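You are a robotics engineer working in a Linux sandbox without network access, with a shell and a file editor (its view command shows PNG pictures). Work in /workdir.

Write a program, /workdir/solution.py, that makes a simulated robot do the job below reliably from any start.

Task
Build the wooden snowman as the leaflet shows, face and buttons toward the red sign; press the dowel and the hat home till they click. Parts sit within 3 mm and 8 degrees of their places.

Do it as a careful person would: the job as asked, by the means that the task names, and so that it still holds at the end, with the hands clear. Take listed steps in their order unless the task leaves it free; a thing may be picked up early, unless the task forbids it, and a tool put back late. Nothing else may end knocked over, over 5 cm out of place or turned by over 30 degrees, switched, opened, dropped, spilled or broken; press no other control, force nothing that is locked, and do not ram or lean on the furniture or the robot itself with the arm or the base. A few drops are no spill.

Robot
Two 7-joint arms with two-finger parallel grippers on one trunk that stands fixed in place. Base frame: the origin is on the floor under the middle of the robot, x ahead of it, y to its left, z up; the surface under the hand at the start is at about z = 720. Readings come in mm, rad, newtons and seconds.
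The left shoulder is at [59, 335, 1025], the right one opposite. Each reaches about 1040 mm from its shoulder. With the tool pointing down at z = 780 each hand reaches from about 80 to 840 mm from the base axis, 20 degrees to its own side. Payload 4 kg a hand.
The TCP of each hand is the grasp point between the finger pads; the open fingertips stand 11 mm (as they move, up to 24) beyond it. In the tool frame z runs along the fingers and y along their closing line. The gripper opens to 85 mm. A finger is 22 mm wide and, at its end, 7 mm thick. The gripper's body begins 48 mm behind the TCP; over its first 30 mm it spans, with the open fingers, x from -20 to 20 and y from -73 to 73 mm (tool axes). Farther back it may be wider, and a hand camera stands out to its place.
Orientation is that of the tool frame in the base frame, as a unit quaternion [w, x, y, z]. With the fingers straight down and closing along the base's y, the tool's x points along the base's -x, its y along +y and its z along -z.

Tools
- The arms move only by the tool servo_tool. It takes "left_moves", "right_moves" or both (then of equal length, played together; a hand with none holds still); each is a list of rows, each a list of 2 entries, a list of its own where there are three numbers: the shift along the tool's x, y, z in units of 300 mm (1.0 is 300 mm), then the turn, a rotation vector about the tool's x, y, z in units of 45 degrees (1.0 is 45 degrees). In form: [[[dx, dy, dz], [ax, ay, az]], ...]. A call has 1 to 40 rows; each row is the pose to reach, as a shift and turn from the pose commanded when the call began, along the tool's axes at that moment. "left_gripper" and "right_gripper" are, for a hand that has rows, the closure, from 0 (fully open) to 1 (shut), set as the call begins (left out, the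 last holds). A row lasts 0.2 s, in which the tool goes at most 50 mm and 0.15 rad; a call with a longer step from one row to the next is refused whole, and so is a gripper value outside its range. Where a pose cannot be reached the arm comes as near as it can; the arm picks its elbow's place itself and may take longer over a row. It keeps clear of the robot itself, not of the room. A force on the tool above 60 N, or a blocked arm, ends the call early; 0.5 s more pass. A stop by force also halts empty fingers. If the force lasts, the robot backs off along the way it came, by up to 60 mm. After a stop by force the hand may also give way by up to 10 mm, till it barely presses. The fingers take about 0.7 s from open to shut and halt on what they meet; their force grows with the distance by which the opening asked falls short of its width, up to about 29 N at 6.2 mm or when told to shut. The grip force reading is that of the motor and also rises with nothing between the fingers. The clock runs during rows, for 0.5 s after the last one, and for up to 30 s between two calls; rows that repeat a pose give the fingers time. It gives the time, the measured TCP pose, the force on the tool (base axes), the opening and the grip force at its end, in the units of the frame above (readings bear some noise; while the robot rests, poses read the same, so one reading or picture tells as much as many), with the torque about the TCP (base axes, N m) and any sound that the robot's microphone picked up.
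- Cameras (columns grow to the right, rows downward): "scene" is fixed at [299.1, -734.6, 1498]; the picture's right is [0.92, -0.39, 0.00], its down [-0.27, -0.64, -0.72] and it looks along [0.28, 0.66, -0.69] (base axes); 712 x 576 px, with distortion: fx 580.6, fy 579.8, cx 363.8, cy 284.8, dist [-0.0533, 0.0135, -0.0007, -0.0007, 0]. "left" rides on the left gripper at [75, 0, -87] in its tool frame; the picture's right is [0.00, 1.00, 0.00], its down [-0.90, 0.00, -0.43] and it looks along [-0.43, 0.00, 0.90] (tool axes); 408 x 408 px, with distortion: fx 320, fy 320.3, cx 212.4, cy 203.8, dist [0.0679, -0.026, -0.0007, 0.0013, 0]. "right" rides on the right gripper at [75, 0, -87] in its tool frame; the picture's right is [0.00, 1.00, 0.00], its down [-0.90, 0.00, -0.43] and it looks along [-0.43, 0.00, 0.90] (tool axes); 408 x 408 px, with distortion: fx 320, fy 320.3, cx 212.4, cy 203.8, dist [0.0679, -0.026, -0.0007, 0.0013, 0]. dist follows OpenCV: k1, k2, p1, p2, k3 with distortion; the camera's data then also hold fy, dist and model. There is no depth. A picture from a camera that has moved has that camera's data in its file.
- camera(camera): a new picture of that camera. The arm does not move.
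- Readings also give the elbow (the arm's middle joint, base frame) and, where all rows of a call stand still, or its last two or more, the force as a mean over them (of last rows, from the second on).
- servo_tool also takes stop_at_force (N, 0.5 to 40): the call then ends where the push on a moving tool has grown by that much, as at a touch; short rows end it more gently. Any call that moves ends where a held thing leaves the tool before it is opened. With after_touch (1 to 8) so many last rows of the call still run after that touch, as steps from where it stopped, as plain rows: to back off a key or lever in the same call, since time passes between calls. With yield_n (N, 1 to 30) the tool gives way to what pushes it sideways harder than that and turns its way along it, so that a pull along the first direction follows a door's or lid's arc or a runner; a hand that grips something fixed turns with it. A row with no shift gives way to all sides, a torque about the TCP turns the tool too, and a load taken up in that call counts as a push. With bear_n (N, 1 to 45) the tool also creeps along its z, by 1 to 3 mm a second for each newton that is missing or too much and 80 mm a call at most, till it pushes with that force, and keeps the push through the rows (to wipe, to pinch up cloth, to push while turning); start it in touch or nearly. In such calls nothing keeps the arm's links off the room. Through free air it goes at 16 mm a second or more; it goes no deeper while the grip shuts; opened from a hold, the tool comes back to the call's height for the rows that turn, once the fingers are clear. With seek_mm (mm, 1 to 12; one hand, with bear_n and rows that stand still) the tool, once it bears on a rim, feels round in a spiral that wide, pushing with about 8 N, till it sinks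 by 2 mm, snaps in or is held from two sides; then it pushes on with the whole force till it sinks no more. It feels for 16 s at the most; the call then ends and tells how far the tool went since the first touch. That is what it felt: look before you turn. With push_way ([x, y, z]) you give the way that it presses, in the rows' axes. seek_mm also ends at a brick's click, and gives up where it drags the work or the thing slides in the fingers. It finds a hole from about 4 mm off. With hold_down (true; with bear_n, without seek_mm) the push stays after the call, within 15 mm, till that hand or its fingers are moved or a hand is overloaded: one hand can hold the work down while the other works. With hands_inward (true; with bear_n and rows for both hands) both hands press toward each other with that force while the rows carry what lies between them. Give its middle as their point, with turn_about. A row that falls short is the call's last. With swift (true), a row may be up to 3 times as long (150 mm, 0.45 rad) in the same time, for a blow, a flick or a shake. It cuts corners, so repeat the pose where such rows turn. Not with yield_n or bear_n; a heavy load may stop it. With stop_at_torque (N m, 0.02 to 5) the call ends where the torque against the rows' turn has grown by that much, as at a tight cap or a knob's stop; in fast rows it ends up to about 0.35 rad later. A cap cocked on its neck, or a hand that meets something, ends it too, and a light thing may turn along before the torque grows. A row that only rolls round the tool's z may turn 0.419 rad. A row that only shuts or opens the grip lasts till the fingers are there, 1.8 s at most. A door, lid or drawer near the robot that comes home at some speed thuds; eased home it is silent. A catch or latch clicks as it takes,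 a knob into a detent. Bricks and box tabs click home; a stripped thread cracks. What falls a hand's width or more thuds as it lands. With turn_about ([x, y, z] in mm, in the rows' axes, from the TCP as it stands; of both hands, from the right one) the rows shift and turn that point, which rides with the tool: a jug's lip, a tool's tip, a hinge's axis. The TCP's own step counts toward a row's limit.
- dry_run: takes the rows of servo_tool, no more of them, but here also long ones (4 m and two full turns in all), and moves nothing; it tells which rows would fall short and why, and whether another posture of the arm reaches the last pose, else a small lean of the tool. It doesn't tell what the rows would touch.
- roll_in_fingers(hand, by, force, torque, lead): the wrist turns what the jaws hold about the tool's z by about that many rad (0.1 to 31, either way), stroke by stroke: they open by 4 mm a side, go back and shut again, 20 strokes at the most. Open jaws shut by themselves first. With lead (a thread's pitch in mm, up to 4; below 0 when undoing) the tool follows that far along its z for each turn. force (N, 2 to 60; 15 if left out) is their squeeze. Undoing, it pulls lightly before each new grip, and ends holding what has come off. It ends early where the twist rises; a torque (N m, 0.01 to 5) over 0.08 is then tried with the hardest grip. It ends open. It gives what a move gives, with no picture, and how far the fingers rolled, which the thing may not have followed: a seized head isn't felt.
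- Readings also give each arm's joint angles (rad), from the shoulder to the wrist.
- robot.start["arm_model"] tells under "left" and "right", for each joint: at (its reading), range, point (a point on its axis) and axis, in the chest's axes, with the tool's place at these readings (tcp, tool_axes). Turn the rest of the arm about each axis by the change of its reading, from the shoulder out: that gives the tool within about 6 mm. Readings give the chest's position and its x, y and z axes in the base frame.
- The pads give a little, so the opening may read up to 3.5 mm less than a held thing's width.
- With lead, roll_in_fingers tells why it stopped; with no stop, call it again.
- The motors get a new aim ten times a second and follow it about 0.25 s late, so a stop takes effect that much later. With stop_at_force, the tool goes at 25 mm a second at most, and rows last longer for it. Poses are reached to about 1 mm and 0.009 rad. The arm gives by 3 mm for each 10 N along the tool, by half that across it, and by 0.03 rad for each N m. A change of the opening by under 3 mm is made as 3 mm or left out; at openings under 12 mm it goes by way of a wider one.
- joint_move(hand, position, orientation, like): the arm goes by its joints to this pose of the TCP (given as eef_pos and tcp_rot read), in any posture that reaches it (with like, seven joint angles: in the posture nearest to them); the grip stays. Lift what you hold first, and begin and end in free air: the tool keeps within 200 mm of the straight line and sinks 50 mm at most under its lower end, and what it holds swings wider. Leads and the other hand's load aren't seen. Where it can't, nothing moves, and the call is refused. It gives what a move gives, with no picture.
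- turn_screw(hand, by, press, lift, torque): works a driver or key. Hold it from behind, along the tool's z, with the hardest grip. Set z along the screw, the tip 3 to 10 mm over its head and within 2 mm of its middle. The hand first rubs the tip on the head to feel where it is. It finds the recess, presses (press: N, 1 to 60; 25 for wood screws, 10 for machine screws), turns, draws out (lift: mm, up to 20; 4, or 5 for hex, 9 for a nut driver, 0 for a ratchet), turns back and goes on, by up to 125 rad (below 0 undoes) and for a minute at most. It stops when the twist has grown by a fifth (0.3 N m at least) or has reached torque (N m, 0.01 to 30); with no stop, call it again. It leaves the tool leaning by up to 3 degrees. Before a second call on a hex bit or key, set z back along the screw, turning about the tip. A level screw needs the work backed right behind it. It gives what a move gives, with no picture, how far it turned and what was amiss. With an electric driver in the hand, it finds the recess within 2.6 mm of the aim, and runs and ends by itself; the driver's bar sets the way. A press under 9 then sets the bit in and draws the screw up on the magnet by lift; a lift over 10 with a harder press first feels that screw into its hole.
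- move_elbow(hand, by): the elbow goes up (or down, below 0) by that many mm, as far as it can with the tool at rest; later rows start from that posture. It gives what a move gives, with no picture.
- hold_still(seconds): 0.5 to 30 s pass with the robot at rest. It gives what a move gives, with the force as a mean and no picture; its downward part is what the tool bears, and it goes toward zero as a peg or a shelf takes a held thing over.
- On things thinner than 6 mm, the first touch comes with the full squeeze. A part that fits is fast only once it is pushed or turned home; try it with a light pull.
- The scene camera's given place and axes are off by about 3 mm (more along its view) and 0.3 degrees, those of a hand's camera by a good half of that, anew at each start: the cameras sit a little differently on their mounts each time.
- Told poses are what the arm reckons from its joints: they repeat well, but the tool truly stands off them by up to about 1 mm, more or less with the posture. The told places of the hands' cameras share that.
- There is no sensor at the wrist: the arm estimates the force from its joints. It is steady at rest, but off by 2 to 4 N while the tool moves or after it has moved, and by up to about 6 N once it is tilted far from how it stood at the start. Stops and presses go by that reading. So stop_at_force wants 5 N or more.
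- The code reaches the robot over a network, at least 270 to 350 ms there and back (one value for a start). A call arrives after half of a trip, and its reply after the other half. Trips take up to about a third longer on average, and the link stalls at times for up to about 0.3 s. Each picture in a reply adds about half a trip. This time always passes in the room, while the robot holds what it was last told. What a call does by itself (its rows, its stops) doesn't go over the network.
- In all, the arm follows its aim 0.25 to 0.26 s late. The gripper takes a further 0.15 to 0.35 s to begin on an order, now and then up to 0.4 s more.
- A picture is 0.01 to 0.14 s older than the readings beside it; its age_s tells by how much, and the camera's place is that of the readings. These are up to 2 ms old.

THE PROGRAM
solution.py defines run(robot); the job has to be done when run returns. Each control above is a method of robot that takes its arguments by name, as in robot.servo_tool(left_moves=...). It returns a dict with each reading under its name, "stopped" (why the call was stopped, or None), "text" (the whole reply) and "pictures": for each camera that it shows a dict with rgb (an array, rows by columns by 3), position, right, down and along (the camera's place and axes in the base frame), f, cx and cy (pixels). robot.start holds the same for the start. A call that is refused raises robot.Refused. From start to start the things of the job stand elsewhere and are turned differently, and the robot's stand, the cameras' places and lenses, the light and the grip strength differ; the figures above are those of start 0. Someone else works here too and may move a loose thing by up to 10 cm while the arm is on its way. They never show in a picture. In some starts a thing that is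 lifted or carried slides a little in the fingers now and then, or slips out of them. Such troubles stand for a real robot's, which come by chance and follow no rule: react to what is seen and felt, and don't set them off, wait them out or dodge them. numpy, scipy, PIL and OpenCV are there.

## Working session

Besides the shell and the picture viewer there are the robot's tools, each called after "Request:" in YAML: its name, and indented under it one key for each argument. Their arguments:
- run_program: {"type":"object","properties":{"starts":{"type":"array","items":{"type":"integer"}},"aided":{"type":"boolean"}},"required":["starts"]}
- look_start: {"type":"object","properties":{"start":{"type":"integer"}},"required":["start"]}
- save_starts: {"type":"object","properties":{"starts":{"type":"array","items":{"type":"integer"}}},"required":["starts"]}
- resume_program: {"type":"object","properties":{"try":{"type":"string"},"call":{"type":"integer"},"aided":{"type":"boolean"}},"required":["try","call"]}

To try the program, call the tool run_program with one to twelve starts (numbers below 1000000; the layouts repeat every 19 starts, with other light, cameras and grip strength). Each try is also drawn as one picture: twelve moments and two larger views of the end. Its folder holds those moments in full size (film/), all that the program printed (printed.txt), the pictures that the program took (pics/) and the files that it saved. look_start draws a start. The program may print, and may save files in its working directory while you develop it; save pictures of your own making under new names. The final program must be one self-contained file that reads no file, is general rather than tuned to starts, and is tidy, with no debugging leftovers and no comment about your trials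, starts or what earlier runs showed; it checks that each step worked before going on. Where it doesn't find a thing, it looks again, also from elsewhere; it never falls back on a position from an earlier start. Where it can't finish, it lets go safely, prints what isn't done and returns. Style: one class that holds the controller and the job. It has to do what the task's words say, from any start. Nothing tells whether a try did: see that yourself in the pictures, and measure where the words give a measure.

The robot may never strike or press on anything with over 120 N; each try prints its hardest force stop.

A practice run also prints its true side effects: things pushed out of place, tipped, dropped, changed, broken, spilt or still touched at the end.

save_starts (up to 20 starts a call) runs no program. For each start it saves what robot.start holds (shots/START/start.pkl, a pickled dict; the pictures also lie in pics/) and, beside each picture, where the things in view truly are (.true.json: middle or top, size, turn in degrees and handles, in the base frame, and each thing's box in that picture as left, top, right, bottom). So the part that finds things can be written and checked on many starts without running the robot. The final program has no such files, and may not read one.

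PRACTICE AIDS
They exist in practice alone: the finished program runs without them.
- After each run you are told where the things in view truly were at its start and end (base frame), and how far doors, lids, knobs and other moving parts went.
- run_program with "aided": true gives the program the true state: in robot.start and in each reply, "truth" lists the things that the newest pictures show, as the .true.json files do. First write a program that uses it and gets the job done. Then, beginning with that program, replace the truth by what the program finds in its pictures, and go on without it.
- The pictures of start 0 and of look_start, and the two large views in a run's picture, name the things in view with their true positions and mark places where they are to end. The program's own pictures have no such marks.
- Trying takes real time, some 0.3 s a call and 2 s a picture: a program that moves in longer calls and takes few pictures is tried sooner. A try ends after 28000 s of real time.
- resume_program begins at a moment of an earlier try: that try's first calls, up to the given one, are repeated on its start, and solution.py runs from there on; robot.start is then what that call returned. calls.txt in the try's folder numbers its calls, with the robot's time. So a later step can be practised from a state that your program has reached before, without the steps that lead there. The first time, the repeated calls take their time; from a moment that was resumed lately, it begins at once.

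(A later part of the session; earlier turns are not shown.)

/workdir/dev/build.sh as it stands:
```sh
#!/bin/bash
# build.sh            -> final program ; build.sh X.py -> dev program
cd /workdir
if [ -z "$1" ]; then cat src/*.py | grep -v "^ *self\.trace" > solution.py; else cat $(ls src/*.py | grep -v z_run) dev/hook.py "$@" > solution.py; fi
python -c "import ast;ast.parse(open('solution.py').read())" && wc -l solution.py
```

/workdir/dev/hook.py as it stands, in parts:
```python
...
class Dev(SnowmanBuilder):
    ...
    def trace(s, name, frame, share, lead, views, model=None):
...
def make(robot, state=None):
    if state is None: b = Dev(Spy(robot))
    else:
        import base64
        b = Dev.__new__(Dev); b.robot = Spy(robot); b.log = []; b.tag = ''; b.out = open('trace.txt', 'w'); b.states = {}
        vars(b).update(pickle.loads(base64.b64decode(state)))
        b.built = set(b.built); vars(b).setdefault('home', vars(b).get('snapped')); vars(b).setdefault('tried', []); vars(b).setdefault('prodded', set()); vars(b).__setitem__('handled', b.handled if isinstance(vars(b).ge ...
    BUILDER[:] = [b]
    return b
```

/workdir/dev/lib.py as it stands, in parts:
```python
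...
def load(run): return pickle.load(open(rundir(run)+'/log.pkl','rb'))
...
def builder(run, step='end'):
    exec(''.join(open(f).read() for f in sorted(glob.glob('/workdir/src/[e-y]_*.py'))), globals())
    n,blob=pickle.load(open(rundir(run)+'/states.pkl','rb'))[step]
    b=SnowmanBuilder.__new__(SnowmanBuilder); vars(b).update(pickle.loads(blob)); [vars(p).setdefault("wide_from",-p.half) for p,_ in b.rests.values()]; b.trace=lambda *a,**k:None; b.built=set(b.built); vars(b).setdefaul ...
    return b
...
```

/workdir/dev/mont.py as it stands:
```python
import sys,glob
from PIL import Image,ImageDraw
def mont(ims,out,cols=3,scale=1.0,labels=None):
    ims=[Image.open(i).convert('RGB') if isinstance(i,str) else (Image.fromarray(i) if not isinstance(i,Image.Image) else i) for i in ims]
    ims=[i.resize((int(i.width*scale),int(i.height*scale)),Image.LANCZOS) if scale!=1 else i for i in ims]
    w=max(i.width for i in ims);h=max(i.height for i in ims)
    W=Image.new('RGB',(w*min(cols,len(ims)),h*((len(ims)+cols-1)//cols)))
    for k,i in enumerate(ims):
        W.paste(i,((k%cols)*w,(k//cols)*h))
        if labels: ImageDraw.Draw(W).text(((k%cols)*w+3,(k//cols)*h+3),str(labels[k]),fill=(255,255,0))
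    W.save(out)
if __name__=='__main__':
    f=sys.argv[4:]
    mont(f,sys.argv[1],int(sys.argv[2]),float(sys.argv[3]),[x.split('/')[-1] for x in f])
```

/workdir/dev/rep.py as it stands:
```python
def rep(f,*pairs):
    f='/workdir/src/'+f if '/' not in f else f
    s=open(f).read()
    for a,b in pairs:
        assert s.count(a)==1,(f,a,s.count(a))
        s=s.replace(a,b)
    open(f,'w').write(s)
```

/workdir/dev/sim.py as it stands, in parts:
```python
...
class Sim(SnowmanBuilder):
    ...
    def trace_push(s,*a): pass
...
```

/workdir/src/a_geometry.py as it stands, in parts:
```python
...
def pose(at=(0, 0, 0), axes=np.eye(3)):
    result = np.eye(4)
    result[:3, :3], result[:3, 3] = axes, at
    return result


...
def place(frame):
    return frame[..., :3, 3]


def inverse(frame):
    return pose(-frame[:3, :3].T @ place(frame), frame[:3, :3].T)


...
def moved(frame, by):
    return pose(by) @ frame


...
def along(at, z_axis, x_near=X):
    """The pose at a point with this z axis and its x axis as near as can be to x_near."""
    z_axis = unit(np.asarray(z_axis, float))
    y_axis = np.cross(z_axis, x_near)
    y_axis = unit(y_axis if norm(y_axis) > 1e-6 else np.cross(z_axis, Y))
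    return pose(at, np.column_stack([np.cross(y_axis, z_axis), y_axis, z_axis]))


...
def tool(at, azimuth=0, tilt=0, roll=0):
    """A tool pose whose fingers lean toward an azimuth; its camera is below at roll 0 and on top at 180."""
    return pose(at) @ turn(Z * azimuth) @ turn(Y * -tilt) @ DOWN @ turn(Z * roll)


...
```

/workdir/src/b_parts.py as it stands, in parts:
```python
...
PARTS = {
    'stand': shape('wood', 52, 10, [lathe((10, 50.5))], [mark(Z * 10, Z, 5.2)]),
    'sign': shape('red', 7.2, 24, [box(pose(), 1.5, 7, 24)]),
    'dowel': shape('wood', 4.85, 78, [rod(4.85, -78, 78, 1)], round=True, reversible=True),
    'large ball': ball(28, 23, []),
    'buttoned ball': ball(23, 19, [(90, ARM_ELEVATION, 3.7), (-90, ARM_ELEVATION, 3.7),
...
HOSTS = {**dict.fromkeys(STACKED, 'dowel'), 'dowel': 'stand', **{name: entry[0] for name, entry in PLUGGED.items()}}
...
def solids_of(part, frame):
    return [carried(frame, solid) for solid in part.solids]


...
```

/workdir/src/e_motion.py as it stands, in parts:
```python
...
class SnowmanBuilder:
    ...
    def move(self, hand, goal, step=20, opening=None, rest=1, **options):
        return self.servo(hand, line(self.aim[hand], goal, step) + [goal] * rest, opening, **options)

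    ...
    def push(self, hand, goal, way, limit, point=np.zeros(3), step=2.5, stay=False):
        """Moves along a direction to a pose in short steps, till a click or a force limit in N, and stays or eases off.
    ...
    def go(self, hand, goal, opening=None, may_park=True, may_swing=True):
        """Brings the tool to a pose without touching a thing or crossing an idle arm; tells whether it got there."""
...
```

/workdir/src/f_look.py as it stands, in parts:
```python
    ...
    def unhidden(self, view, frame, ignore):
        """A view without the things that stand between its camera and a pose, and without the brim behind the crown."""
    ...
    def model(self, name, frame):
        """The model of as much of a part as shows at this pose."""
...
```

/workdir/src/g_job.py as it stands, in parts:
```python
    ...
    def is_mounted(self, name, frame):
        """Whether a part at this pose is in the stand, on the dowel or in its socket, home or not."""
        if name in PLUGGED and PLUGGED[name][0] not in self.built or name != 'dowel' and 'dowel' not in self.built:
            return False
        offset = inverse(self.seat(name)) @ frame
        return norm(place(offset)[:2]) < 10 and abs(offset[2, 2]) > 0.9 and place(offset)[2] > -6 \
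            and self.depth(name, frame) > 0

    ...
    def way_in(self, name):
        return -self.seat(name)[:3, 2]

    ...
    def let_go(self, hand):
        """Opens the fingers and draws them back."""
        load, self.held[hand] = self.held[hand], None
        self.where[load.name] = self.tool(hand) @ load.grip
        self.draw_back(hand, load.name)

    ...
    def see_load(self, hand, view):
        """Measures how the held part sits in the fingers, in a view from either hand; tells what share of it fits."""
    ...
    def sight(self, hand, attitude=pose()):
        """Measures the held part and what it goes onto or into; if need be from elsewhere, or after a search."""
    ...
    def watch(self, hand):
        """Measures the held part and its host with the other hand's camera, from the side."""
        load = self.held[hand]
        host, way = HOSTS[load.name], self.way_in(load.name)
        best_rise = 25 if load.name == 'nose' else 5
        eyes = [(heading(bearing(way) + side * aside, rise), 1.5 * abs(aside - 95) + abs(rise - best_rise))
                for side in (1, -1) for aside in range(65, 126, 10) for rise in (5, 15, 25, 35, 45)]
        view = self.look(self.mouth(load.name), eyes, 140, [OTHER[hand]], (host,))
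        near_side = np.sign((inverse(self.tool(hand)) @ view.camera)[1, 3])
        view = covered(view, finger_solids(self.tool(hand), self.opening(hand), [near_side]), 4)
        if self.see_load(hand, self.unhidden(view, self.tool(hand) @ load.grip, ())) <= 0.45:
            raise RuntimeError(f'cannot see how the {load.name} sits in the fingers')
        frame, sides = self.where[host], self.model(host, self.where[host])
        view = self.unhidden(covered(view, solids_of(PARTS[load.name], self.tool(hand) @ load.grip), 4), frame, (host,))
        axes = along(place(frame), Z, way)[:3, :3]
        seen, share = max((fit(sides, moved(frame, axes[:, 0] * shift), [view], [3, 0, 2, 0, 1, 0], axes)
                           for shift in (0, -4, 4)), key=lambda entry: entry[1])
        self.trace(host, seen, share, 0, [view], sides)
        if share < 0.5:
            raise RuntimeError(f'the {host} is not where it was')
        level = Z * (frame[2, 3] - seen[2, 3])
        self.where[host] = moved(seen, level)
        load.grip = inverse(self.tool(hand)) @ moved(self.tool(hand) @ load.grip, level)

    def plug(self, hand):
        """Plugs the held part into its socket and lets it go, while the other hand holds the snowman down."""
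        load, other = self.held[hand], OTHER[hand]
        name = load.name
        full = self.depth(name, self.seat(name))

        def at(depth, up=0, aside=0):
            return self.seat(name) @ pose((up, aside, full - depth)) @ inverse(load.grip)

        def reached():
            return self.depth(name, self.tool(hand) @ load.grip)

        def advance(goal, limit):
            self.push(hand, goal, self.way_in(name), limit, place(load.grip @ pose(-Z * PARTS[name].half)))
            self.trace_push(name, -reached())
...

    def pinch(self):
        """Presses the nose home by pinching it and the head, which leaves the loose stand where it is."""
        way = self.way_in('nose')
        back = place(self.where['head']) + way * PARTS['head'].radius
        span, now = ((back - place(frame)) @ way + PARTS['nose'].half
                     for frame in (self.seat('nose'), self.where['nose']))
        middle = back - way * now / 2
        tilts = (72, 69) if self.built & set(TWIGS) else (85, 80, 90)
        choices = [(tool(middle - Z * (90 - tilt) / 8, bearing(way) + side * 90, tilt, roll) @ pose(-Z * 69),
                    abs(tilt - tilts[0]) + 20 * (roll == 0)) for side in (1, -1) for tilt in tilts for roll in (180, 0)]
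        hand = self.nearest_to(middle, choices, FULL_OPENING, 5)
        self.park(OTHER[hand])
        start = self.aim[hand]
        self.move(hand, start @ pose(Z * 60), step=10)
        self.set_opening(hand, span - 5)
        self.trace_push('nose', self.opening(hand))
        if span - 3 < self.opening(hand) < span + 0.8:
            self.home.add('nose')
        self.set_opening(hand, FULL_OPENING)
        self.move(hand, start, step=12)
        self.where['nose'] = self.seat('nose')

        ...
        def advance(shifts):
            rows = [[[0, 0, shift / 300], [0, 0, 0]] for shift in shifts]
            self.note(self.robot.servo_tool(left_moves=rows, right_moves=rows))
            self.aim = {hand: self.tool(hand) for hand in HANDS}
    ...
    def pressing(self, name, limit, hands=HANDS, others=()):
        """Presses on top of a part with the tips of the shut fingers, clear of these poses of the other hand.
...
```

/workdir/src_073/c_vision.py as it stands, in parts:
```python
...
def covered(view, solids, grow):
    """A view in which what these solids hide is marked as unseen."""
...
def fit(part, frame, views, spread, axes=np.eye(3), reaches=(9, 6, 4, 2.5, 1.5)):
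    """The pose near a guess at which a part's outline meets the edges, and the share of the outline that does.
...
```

```bash
cd /workdir; cp src/g_job.py /tmp/g_old.py; python - <<'E'
exec(open('/workdir/dev/rep.py').read())
rep('g_job.py',
("""        if self.see_load(hand, self.unhidden(view, self.tool(hand) @ load.grip, ())) <= 0.45:
            raise RuntimeError(f'cannot see how the {load.name} sits in the fingers')
        frame, sides = self.where[host], self.model(host, self.where[host])
        view = self.unhidden(covered(view, solids_of(PARTS[load.name], self.tool(hand) @ load.grip), 4), frame, (host,))
        axes = along(place(frame), Z, way)[:3, :3]
        seen, share = max((fit(sides, moved(frame, axes[:, 0] * shift), [view], [3, 0, 2, 0, 1, 0], axes)
                           for shift in (0, -4, 4)), key=lambda entry: entry[1])
        self.trace(host, seen, share, 0, [view], sides)
        if share < 0.5:
            raise RuntimeError(f'the {host} is not where it was')
        level = Z * (frame[2, 3] - seen[2, 3])
        self.where[host] = moved(seen, level)
        load.grip = inverse(self.tool(hand)) @ moved(self.tool(hand) @ load.grip, level)
""","""        held, frame, sides = self.tool(hand) @ load.grip, self.where[host], self.model(host, self.where[host])
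        past = self.unhidden(covered(view, solids_of(PARTS[load.name], held), 6), frame, (host,))
        axes = along(place(frame), Z, way)[:3, :3]
        seen, share = max((fit(sides, moved(frame, axes[:, 0] * shift), [past], [3, 0, 2, 0, 1, 0], axes)
                           for shift in (0, -4, 4, 8)), key=lambda entry: entry[1])
        self.trace(host, seen, share, 0, [past], sides)
        if share < 0.5:
            raise RuntimeError(f'the {host} is not where it was')
        level = Z * (frame[2, 3] - seen[2, 3])
        self.where[host], view.camera = moved(seen, level), moved(view.camera, level)
        if self.see_load(hand, self.unhidden(view, held, ())) <= 0.45:
            raise RuntimeError(f'cannot see how the {load.name} sits in the fingers')
"""))
E
python dev/t_watch.py v
```

```text
055_start212 r [0.9 1.7 0.2] [0.1 1.3 0.4] -1.4
055_start213 r [ 0.4 -0.8  0. ] [ 0.9 -0.7 -0. ] -1.3
055_start214 r [ 1.5 -0.5  0.4] [ 0.8  0.4 -0.1] -0.7
055_start215 l [ 0.3 -0.8 -0.1] [-0.1 -0.6 -0. ] 0.8
055_start216 r [ 0.6  0.1 -0.2] [ 1.  -0.1 -0.1] -0.8
055_start217 r [-0.2 -0.8  0.4] [ 0.4  0.1 -0.1] -0.6
055_start218 r [ 0.3 -0.5  0.1] [ 0.7  0.2 -0.2] -1.0
055_start219 l [ 0.6 -0.4  0.1] [ 0.9 -0.4  0.1] 0.6
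055_start220 r [ 1.4  0.2 -0.1] [ 0.8 -0.1  0. ] -1.2
055_start221 r [ 0.8 -0.6  1.2] [0.9 0.4 0.7] -0.7
055_start222 r [ 0.6 -0.5  1. ] [0.6 0.5 0.4] -0.8
055_start223 r [-0.3 -2.2  1.7] [ 0.1 -0.5  0.7] -0.9
055_start223 r [-0.1 -1.2  0.9] [ 1.1 -0.8  0.7] -0.9
061_start224 r [1.7 1.2 0.1] [0.5 0.9 0.3] -1.2
061_start225 r [-0.   0.4  0. ] [0.8 0.4 0.1] -1.6
061_start226 r [1.  0.3 0.7] [0.9 0.2 0.7] -0.2
061_start227 r [ 0.5 -0.7  0.3] [ 0.7 -0.3  0.1] -0.6
061_start229 r [ 1.2  1.  -0.6] [ 0.9  0.7 -0.4] -0.7
061_start230 r [-0.2 -0.5  0.9] [ 0.5 -0.3  0.8] -0.9
061_start231 r [ 0.1 -0.2  0.3] [ 1.   0.4 -0.1] -0.3
061_start238 l [ 1.4  0.3 -0.1] [ 0.7  0.5 -0. ] 1.3
061_start241 r [ 0.8 -0.4  0.9] [0.5 0.1 0.6] -0.3
061_start242 l [ 0.9  0.3 -0.4] [ 0.4  0.9 -0.1] 1.0
063_start245 r [1.4 1.4 0.1] [0.9 1.1 0.3] -1.1
064_start232 r [ 0.7 -0.1  1. ] [1.5 0.6 0.6] -0.5
065_start239 r [ 1.2  1.2 -0.5] [0.3 0.3 0. ] -1.4
nose 26 mean [ 0.67 -0.09  0.33  0.68  0.2   0.21 -0.6 ] sd [0.56 0.87 0.56 0.35 0.54 0.34 0.74]
left twig 24 mean [0.02 0.3  0.33 0.02 0.41 0.48 0.01] sd [0.47 0.59 0.72 0.47 0.53 0.41 0.41]
right twig 24 mean [-0.   -0.43  0.38  0.   -0.47  0.38  0.15] sd [0.43 0.48 0.43 0.43 0.56 0.52 0.34]
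```

```bash
cd /workdir; python - <<'E'
exec(open('/workdir/dev/rep.py').read())
rep('g_job.py',
('''        """Measures the held part and its host with the other hand's camera, from the side."""''',
 '''        """Measures the held part and its host from the side, with the other hand; tells whether both showed."""'''),
("""        if share < 0.5:
            raise RuntimeError(f'the {host} is not where it was')
        level""","""        if share < 0.5:
            return False
        level"""),
("""        if self.see_load(hand, self.unhidden(view, held, ())) <= 0.45:
            raise RuntimeError(f'cannot see how the {load.name} sits in the fingers')
""","""        return self.see_load(hand, self.unhidden(view, held, ())) > 0.45
"""),
('''        """Plugs the held part into its socket and lets it go, while the other hand holds the snowman down."""''',
 '''        """Plugs the held part in while the other hand holds the snowman down, and lets go once it is seen to be in."""'''))
s=open('src/g_job.py').read()
a=s.index("        def advance(goal, limit):"); z=s.index("    def pinch(self):")
s=s[:a]+'''        def advance(goal):
            self.push(hand, goal, self.way_in(name), 4, place(load.grip @ pose(-Z * PARTS[name].half)))
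            self.trace_push(name, -reached())

        def watched():
            with contextlib.suppress(LookupError):
                return self.watch(hand)
            return True
        for offset in ((0, 0), (0, 0), (0, 1.3), (0, -1.3), (1.1, 0), (-1.1, 0)):
            if not self.is_mounted(name, self.tool(hand) @ load.grip):
                self.sight(hand)
                if not self.go(hand, at(-12)):
                    raise RuntimeError(f'there is no free way to the snowman with the {name}')
            if not watched():
                raise RuntimeError(f'cannot see the {name} at its socket')
            self.prodded.add(name)
            with contextlib.ExitStack() as helping:
                with contextlib.suppress(LookupError):
                    helping.enter_context(self.pressing('crown', 10, [other], [at(reached()), at(full)]))
                if reached() < 7.5:
                    self.move(hand, at(-6, *offset), step=6)
                    advance(at(6.5, *offset))
                if reached() >= 5:
                    advance(at(full + 1, *offset))
            if reached() >= 7.5 and watched() and reached() >= 6:
                return self.let_go(hand)
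            self.move(hand, at(-12), step=6)
        raise RuntimeError(f'the {name} does not go in')

'''+s[z:]
open('src/g_job.py','w').write(s)
E
awk 'length>120{print FILENAME": "FNR}' src/*.py; sed -n 1,200p dev/sim.py | head -120
```

```text
# sim.py seeds layouts : kinematic run of the whole job with perfect sight
exec(open('/workdir/dev/lib.py').read())
import traceback, collections
SRC={}
for r in (39,41,42,46):
    for d in glob.glob(f'/workdir/runs/0{r}_*'): SRC[int(d.split('start')[1])%19]=d
builder('42:26')
def quat(T): return np.roll(Rotation.from_matrix(T[:3,:3]).as_quat(),1)
class Fake:
    class Refused(Exception): pass
    def __init__(s,b,rng): s.b=b; s.rng=rng; s.rows=0; s.swings=0; s.shorts=0; s.low=(99,None); s.minroom=9
    def servo_tool(s,**k):
        b=s.b; out={'stopped':None,'text':''}
        for h in HANDS:
            if h+'_moves' not in k: continue
            arm=b.arms[h]; j=b.joints(h); base=b.tool(h); J=[]
            for sh,tu in k[h+'_moves']:
                goal=base@pose(np.array(sh)*300,turn(np.array(tu)*45)[:3,:3])
                j=j+s.rng.normal(0,0.004,7)
                for _ in range(6):
                    ch,miss=joint_step(arm,j,goal); j=np.clip(j+ch,arm.limits[:,0],arm.limits[:,1])
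                    if miss<1e-4: break
                J.append(j); s.rows+=1
                if miss>1e-2:
                    out['text']='short'; s.shorts+=1; b.say('SHORT',h,j.round(2),stack()); goal=forward(arm,j)[0]; break
            s.minroom=min(s.minroom,joint_room(arm,np.array(J)).min())
            if h+'_gripper' in k: out[h+'_gripper_width']=max(FULL_OPENING*(1-k[h+'_gripper']),b.block[h])
            out.update({h+'_eef_pos':place(goal),h+'_tcp_rot':quat(goal),h+'_joint angles':j})
            if 'go' in stack():
                c=b.clearance(h,np.array(J),out.get(h+'_gripper_width')).min()
                if c<s.low[0]: s.low=(round(c,1),stack())
                if c<3:
                    pts,rad=arm_balls(arm,np.array(J),b.hand_balls(h,out.get(h+'_gripper_width')))
                    things={**{n:(PARTS[n],f) for n,f in b.where.items()},**b.rests}
                    g={n:round(float((distance_from(p,f,pts)-rad).min()),1) for n,(p,f) in things.items()}
                    i=b.clearance(h,np.array(J),out.get(h+'_gripper_width')).argmin()
                    k_=(pts[i,:,2]-rad).argmin(); b.say('lowest ball',k_,len(rad),pts[i,k_].round(),rad[k_],'held',b.held[h] and b.held[h].name,'gaps',(b.gaps(pts[i])-rad).min().round(1),(b.gaps(pts[i])-rad).argmin(),'tool',place(forward(arm,J[i])[0]).round())
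                    b.say('LOW',round(c,1),h,f'row {i}/{len(J)}','noarm',round(b.clearance(h,np.array(J),out.get(h+'_gripper_width'),('other arm',)).min(),1),{n:v for n,v in g.items() if v<3},stack())
        return out
    def joint_move(s,hand,position,orientation,like):
        s.swings+=1
        return {'stopped':None,'text':'',hand+'_eef_pos':np.array(position),hand+'_tcp_rot':np.array(orientation),hand+'_joint angles':np.array(like)}
def stack(): return [f.name for f in traceback.extract_stack() if f.name not in ('<module>','one','servo','servo_tool','stack','build','follow_leaflet','do_step','<genexpr>','move','amend')]
def recognised(part,guesses,*a):
    L=sys._getframe(1).f_locals
    return L['frame'],1.0
def fit(part,frame,*a,**k): return frame,1.0
def likeliest_turn(part,frame,*a): return frame,9
def covered(view,*a): return view
def banded(frame,views): return frame
def forked(frame,*a): return frame
def agreement(*a): return 1.0
class Sim(SnowmanBuilder):
    def say(s,*a): s.lines.append(' '.join(map(str,a)))
    def picture(s,hand): s.pics+=1; return Record(hand=hand,tool=s.tool(hand),camera=s.tool(hand)@MOUNT)
    def trace_push(s,*a): pass
    def trace_plan(s,name,p): s.plans.append(name[:4]); s.verbose and print('PLAN',name,p.hand,round(p.cost),place(p.target).round())
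    def stand_in(s,view): return s.where['stand']
    def see_load(s,hand,view): return 1.0
    def see_host(s,*a): return True
    def prepare(s): return True
    def watch(s,hand):
        try: 
            load=s.held[hand]; keep=load.grip,s.where[HOSTS[load.name]]
            super().watch(hand); load.grip,s.where[HOSTS[load.name]]=keep
        except LookupError: s.say('no watch',s.held[hand].name); raise
    def grip(s,name,hand,frame):
        s.block[hand]=s.jaws(name)[0]-1; super().grip(name,hand,frame)
    def let_go(s,hand):
        s.block[hand]=0; name=s.held[hand].name; super().let_go(hand)
        if s.is_mounted(name,s.where[name]):
            off=inverse(s.seat(name))@s.where[name]
            s.where[name]=s.where[name]@pose(-Z*off[2,3]*np.sign(off[2,2]))
            if name in FACING and name not in s.built and s.rng.random()<s.twist: s.where[name]=s.where[name]@turn(Z*s.rng.uniform(-25,25))
            if name in PLUGGED and s.rng.random()<s.twist:
                a=s.rng.uniform(-12,12); c=place(s.where['stand'])
                for n in s.where:
                    if n in (('head','nose') if name=='nose' else ('buttoned ball','scarf','head','nose',*TWIGS)) and s.is_mounted(n,s.where[n]) or n==name: s.turned[n]=turned(s.where[n],Z*a,c)
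                s.where.update(s.turned); s.turned={}
    def pinch(s): super().pinch(); s.home.add('nose')
    def press_twigs(s): super().press_twigs(); s.home.update(TWIGS)
    def press(s,name): super().press(name); s.home.add(name)
    @contextlib.contextmanager
    def attempt(s,what):
        try: yield
        except Exception as e: s.say('>>',what,repr(e),[f.name for f in traceback.extract_tb(e.__traceback__)][2:])
    def review(s,names):
        r=super().review(names)
        if r: s.say('review wrong',r)
        return r
def one(layout,seed,verbose=False):
    global TRIES; TRIES=6
    b=builder(SRC[layout],'dowel'); b.__class__=Sim; TRIES=6
    rng=np.random.default_rng(seed*100+layout); b.rng=rng; b.robot=Fake(b,rng); b.lines=[]; b.pics=0; b.plans=[]; b.block=dict(left=0,right=0); b.handled=[]; b.prodded=set(); b.turned={}; b.verbose=verbose
    b.twist=0.3*(seed>0); b.rests={}; [b.note_rest(n) for n in RESTS if n in b.where]
    for h in HANDS:
        T=forward(b.arms[h],b.joints(h))[0]; b.readings[h+'_eef_pos']=place(T); b.readings[h+'_tcp_rot']=quat(T); b.aim[h]=T
    moves=[]
    for name in ['stand',*STEPS] if seed else []:
        if rng.random()<(0.3 if name not in RESTS else 0.15):
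            for _ in range(50):
                sh=heading(rng.uniform(0,360))*rng.uniform(20,100); T=moved(b.where[name],sh); p=PARTS[name]
                if name in RESTS:
                    model,ways=restings(name)[1]; w=ways[rng.integers(len(ways))]; T=pose((*place(T)[:2],w[2,3]),w[:3,:3]); T=righted(name,T)
                else: T=turned(T,Z*rng.uniform(-1,1)*(10 if name=='stand' else 180))
                B=balls_of(p,T)
                if (b.gaps(B[:,:3],(name,'sign'))-B[:,3]).min()>(40 if name=='stand' else 12) and cv2.pointPolygonTest(b.board,tuple(place(T)[:2]),True)>p.radius:
                    if name=='stand': b.set_stand(T)
                    else: b.where[name]=T
                    moves.append(name); break
    t=time.time(); stand=place(b.where['stand'])[:2].round()
    undone=b.follow_leaflet()
    for h in HANDS:
        if not b.park(h): b.say('not parked',h) if norm(place(b.aim[h])[:2]-stand)<250 else 0
    r=b.robot
    print(f'L{layout} seed {seed} stand {stand} {"UNDONE "+str(undone) if undone else "ok"} rows {r.rows} swings {r.swings} pics {b.pics} plans {len(b.plans)} room {r.minroom:.2f} low {r.low[0]} {time.time()-t:.0f}s moved {moves}',flush=True)
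    for l,n in collections.Counter(b.lines).items(): print('     ',n,l[:230],flush=True)
    return b
if __name__=='__main__':
    for seed in eval(sys.argv[1]):
```

```bash
cd /workdir; python - <<'E'
s=open('dev/sim.py').read()
s=s.replace("super().watch(hand); load.grip,s.where[HOSTS[load.name]]=keep","super().watch(hand); load.grip,s.where[HOSTS[load.name]]=keep; return True")
s=s.replace("b.handled=[]; b.prodded","b.handled=[]; b.presses=collections.Counter(); b.foot=np.zeros(3); b.prodded")
open('dev/sim.py','w').write(s)
s=open('dev/hook.py').read()
s=s.replace("vars(b).setdefault('tried', []);","vars(b).setdefault('tried', []); vars(b).setdefault('presses', collections.Counter()); vars(b).setdefault('foot', np.zeros(3));")
open('dev/hook.py','w').write(s)
s=open('dev/lib.py').read()
s=s.replace("vars(b).setdefault('tried',[]);","vars(b).setdefault('tried',[]); vars(b).setdefault('presses',collections.Counter()); vars(b).setdefault('foot',np.zeros(3));")
open('dev/lib.py','w').write(s)
E
(OMP_NUM_THREADS=1 python dev/sim.py "[0]" "[0,14,17]" > simout/a.txt 2>&1 &  OMP_NUM_THREADS=1 python dev/sim.py "[0]" "[4,10,16]" > simout/b.txt 2>&1; wait); cat simout/a.txt simout/b.txt | cut -c1-250; cat dev/x2.py
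```

```text
L0 seed 0 stand [595. -66.] ok rows 2833 swings 11 pics 112 plans 11 room 0.07 low -4.6 47s moved []
      1 lowest ball 9 43 [579. -69. 936.] 3.5 held None gaps 31.3 9 tool [565. -66. 953.]
      1 LOW -4.6 right row 0/4 noarm 31.3 {} ['carry', 'plug', 'watched', 'watch', 'watch', 'look', 'nearest_to', 'go_to_best', 'go', 'ready_fingers']
      1 lowest ball 23 43 [583. -55. 936.] 3.5 held None gaps 31.3 23 tool [569. -50. 953.]
      1 LOW -0.4 left row 0/4 noarm 31.3 {} ['carry', 'plug', 'watched', 'watch', 'watch', 'look', 'nearest_to', 'go_to_best', 'go', 'ready_fingers']
L14 seed 0 stand [645. -65.] ok rows 3137 swings 16 pics 116 plans 12 room 0.10 low -1.6 51s moved []
      1 lowest ball 23 43 [641. -77. 939.] 3.5 held None gaps 34.9 23 tool [645. -86. 960.]
      1 LOW -1.6 right row 0/4 noarm 34.9 {} ['carry', 'plug', 'watched', 'watch', 'watch', 'look', 'nearest_to', 'go_to_best', 'go', 'ready_fingers']
      1 lowest ball 23 43 [633. -54. 936.] 3.5 held None gaps 31.3 23 tool [619. -50. 953.]
      1 LOW -0.4 left row 0/4 noarm 31.3 {} ['carry', 'plug', 'watched', 'watch', 'watch', 'look', 'nearest_to', 'go_to_best', 'go', 'ready_fingers']
L17 seed 0 stand [595. -65.] ok rows 2859 swings 13 pics 112 plans 11 room 0.07 low -4.6 47s moved []
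      1 lowest ball 9 43 [579. -69. 936.] 3.5 held None gaps 31.3 9 tool [565. -65. 953.]
      1 LOW -4.6 right row 0/4 noarm 31.3 {} ['carry', 'plug', 'watched', 'watch', 'watch', 'look', 'nearest_to', 'go_to_best', 'go', 'ready_fingers']
      1 lowest ball 23 43 [583. -54. 936.] 3.5 held None gaps 31.3 23 tool [569. -50. 953.]
      1 LOW -0.4 left row 0/4 noarm 31.3 {} ['carry', 'plug', 'watched', 'watch', 'watch', 'look', 'nearest_to', 'go_to_best', 'go', 'ready_fingers']
L4 seed 0 stand [ 645. -117.] ok rows 3216 swings 13 pics 119 plans 12 room 0.14 low -0.4 78s moved []
      1 lowest ball 23 43 [ 631. -125.  936.] 3.5 held None gaps 31.3 23 tool [ 624. -138.  953.]
      1 LOW 1.5 right row 0/4 noarm 31.3 {} ['carry', 'plug', 'watched', 'watch', 'watch', 'look', 'nearest_to', 'go_to_best', 'go', 'ready_fingers']
      1 lowest ball 23 43 [ 633. -106.  936.] 3.5 held None gaps 31.3 23 tool [ 619. -102.  953.]
      1 LOW -0.4 left row 0/4 noarm 31.3 {} ['carry', 'plug', 'watched', 'watch', 'watch', 'look', 'nearest_to', 'go_to_best', 'go', 'ready_fingers']
L10 seed 0 stand [645. -65.] ok rows 2917 swings 16 pics 116 plans 12 room 0.08 low -0.4 50s moved []
      1 lowest ball 23 43 [629. -70. 936.] 3.5 held None gaps 31.3 23 tool [619. -80. 953.]
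      1 LOW -0.4 right row 0/4 noarm 31.3 {} ['carry', 'plug', 'watched', 'watch', 'watch', 'look', 'nearest_to', 'go_to_best', 'go', 'ready_fingers']
      1 lowest ball 23 43 [633. -54. 936.] 3.5 held None gaps 31.3 23 tool [619. -50. 953.]
      1 LOW -0.4 left row 0/4 noarm 31.3 {} ['carry', 'plug', 'watched', 'watch', 'watch', 'look', 'nearest_to', 'go_to_best', 'go', 'ready_fingers']
L16 seed 0 stand [ 596. -115.] ok rows 2849 swings 13 pics 112 plans 11 room 0.07 low -2.5 48s moved []
      1 lowest ball 23 43 [ 589. -125.  939.] 3.5 held None gaps 34.9 23 tool [ 590. -135.  960.]
      1 LOW -2.5 right row 0/4 noarm 34.9 {} ['carry', 'plug', 'watched', 'watch', 'watch', 'look', 'nearest_to', 'go_to_best', 'go', 'ready_fingers']
      1 lowest ball 23 43 [ 581. -107.  936.] 3.5 held None gaps 31.3 23 tool [ 567. -107.  953.]
      1 LOW -2.4 left row 0/4 noarm 31.3 {} ['carry', 'plug', 'watched', 'watch', 'watch', 'look', 'nearest_to', 'go_to_best', 'go', 'ready_fingers']
TRIES = 10
def run(robot):
    b = make(robot)
    try:
        b.build()
    finally:
        b.dump()
```

```bash
cd /workdir; sed -i 's/^TRIES = 10/TRIES = 14/' dev/x2.py; dev/build.sh dev/x2.py; cp -r src src_078
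```

```text
2157 solution.py
```

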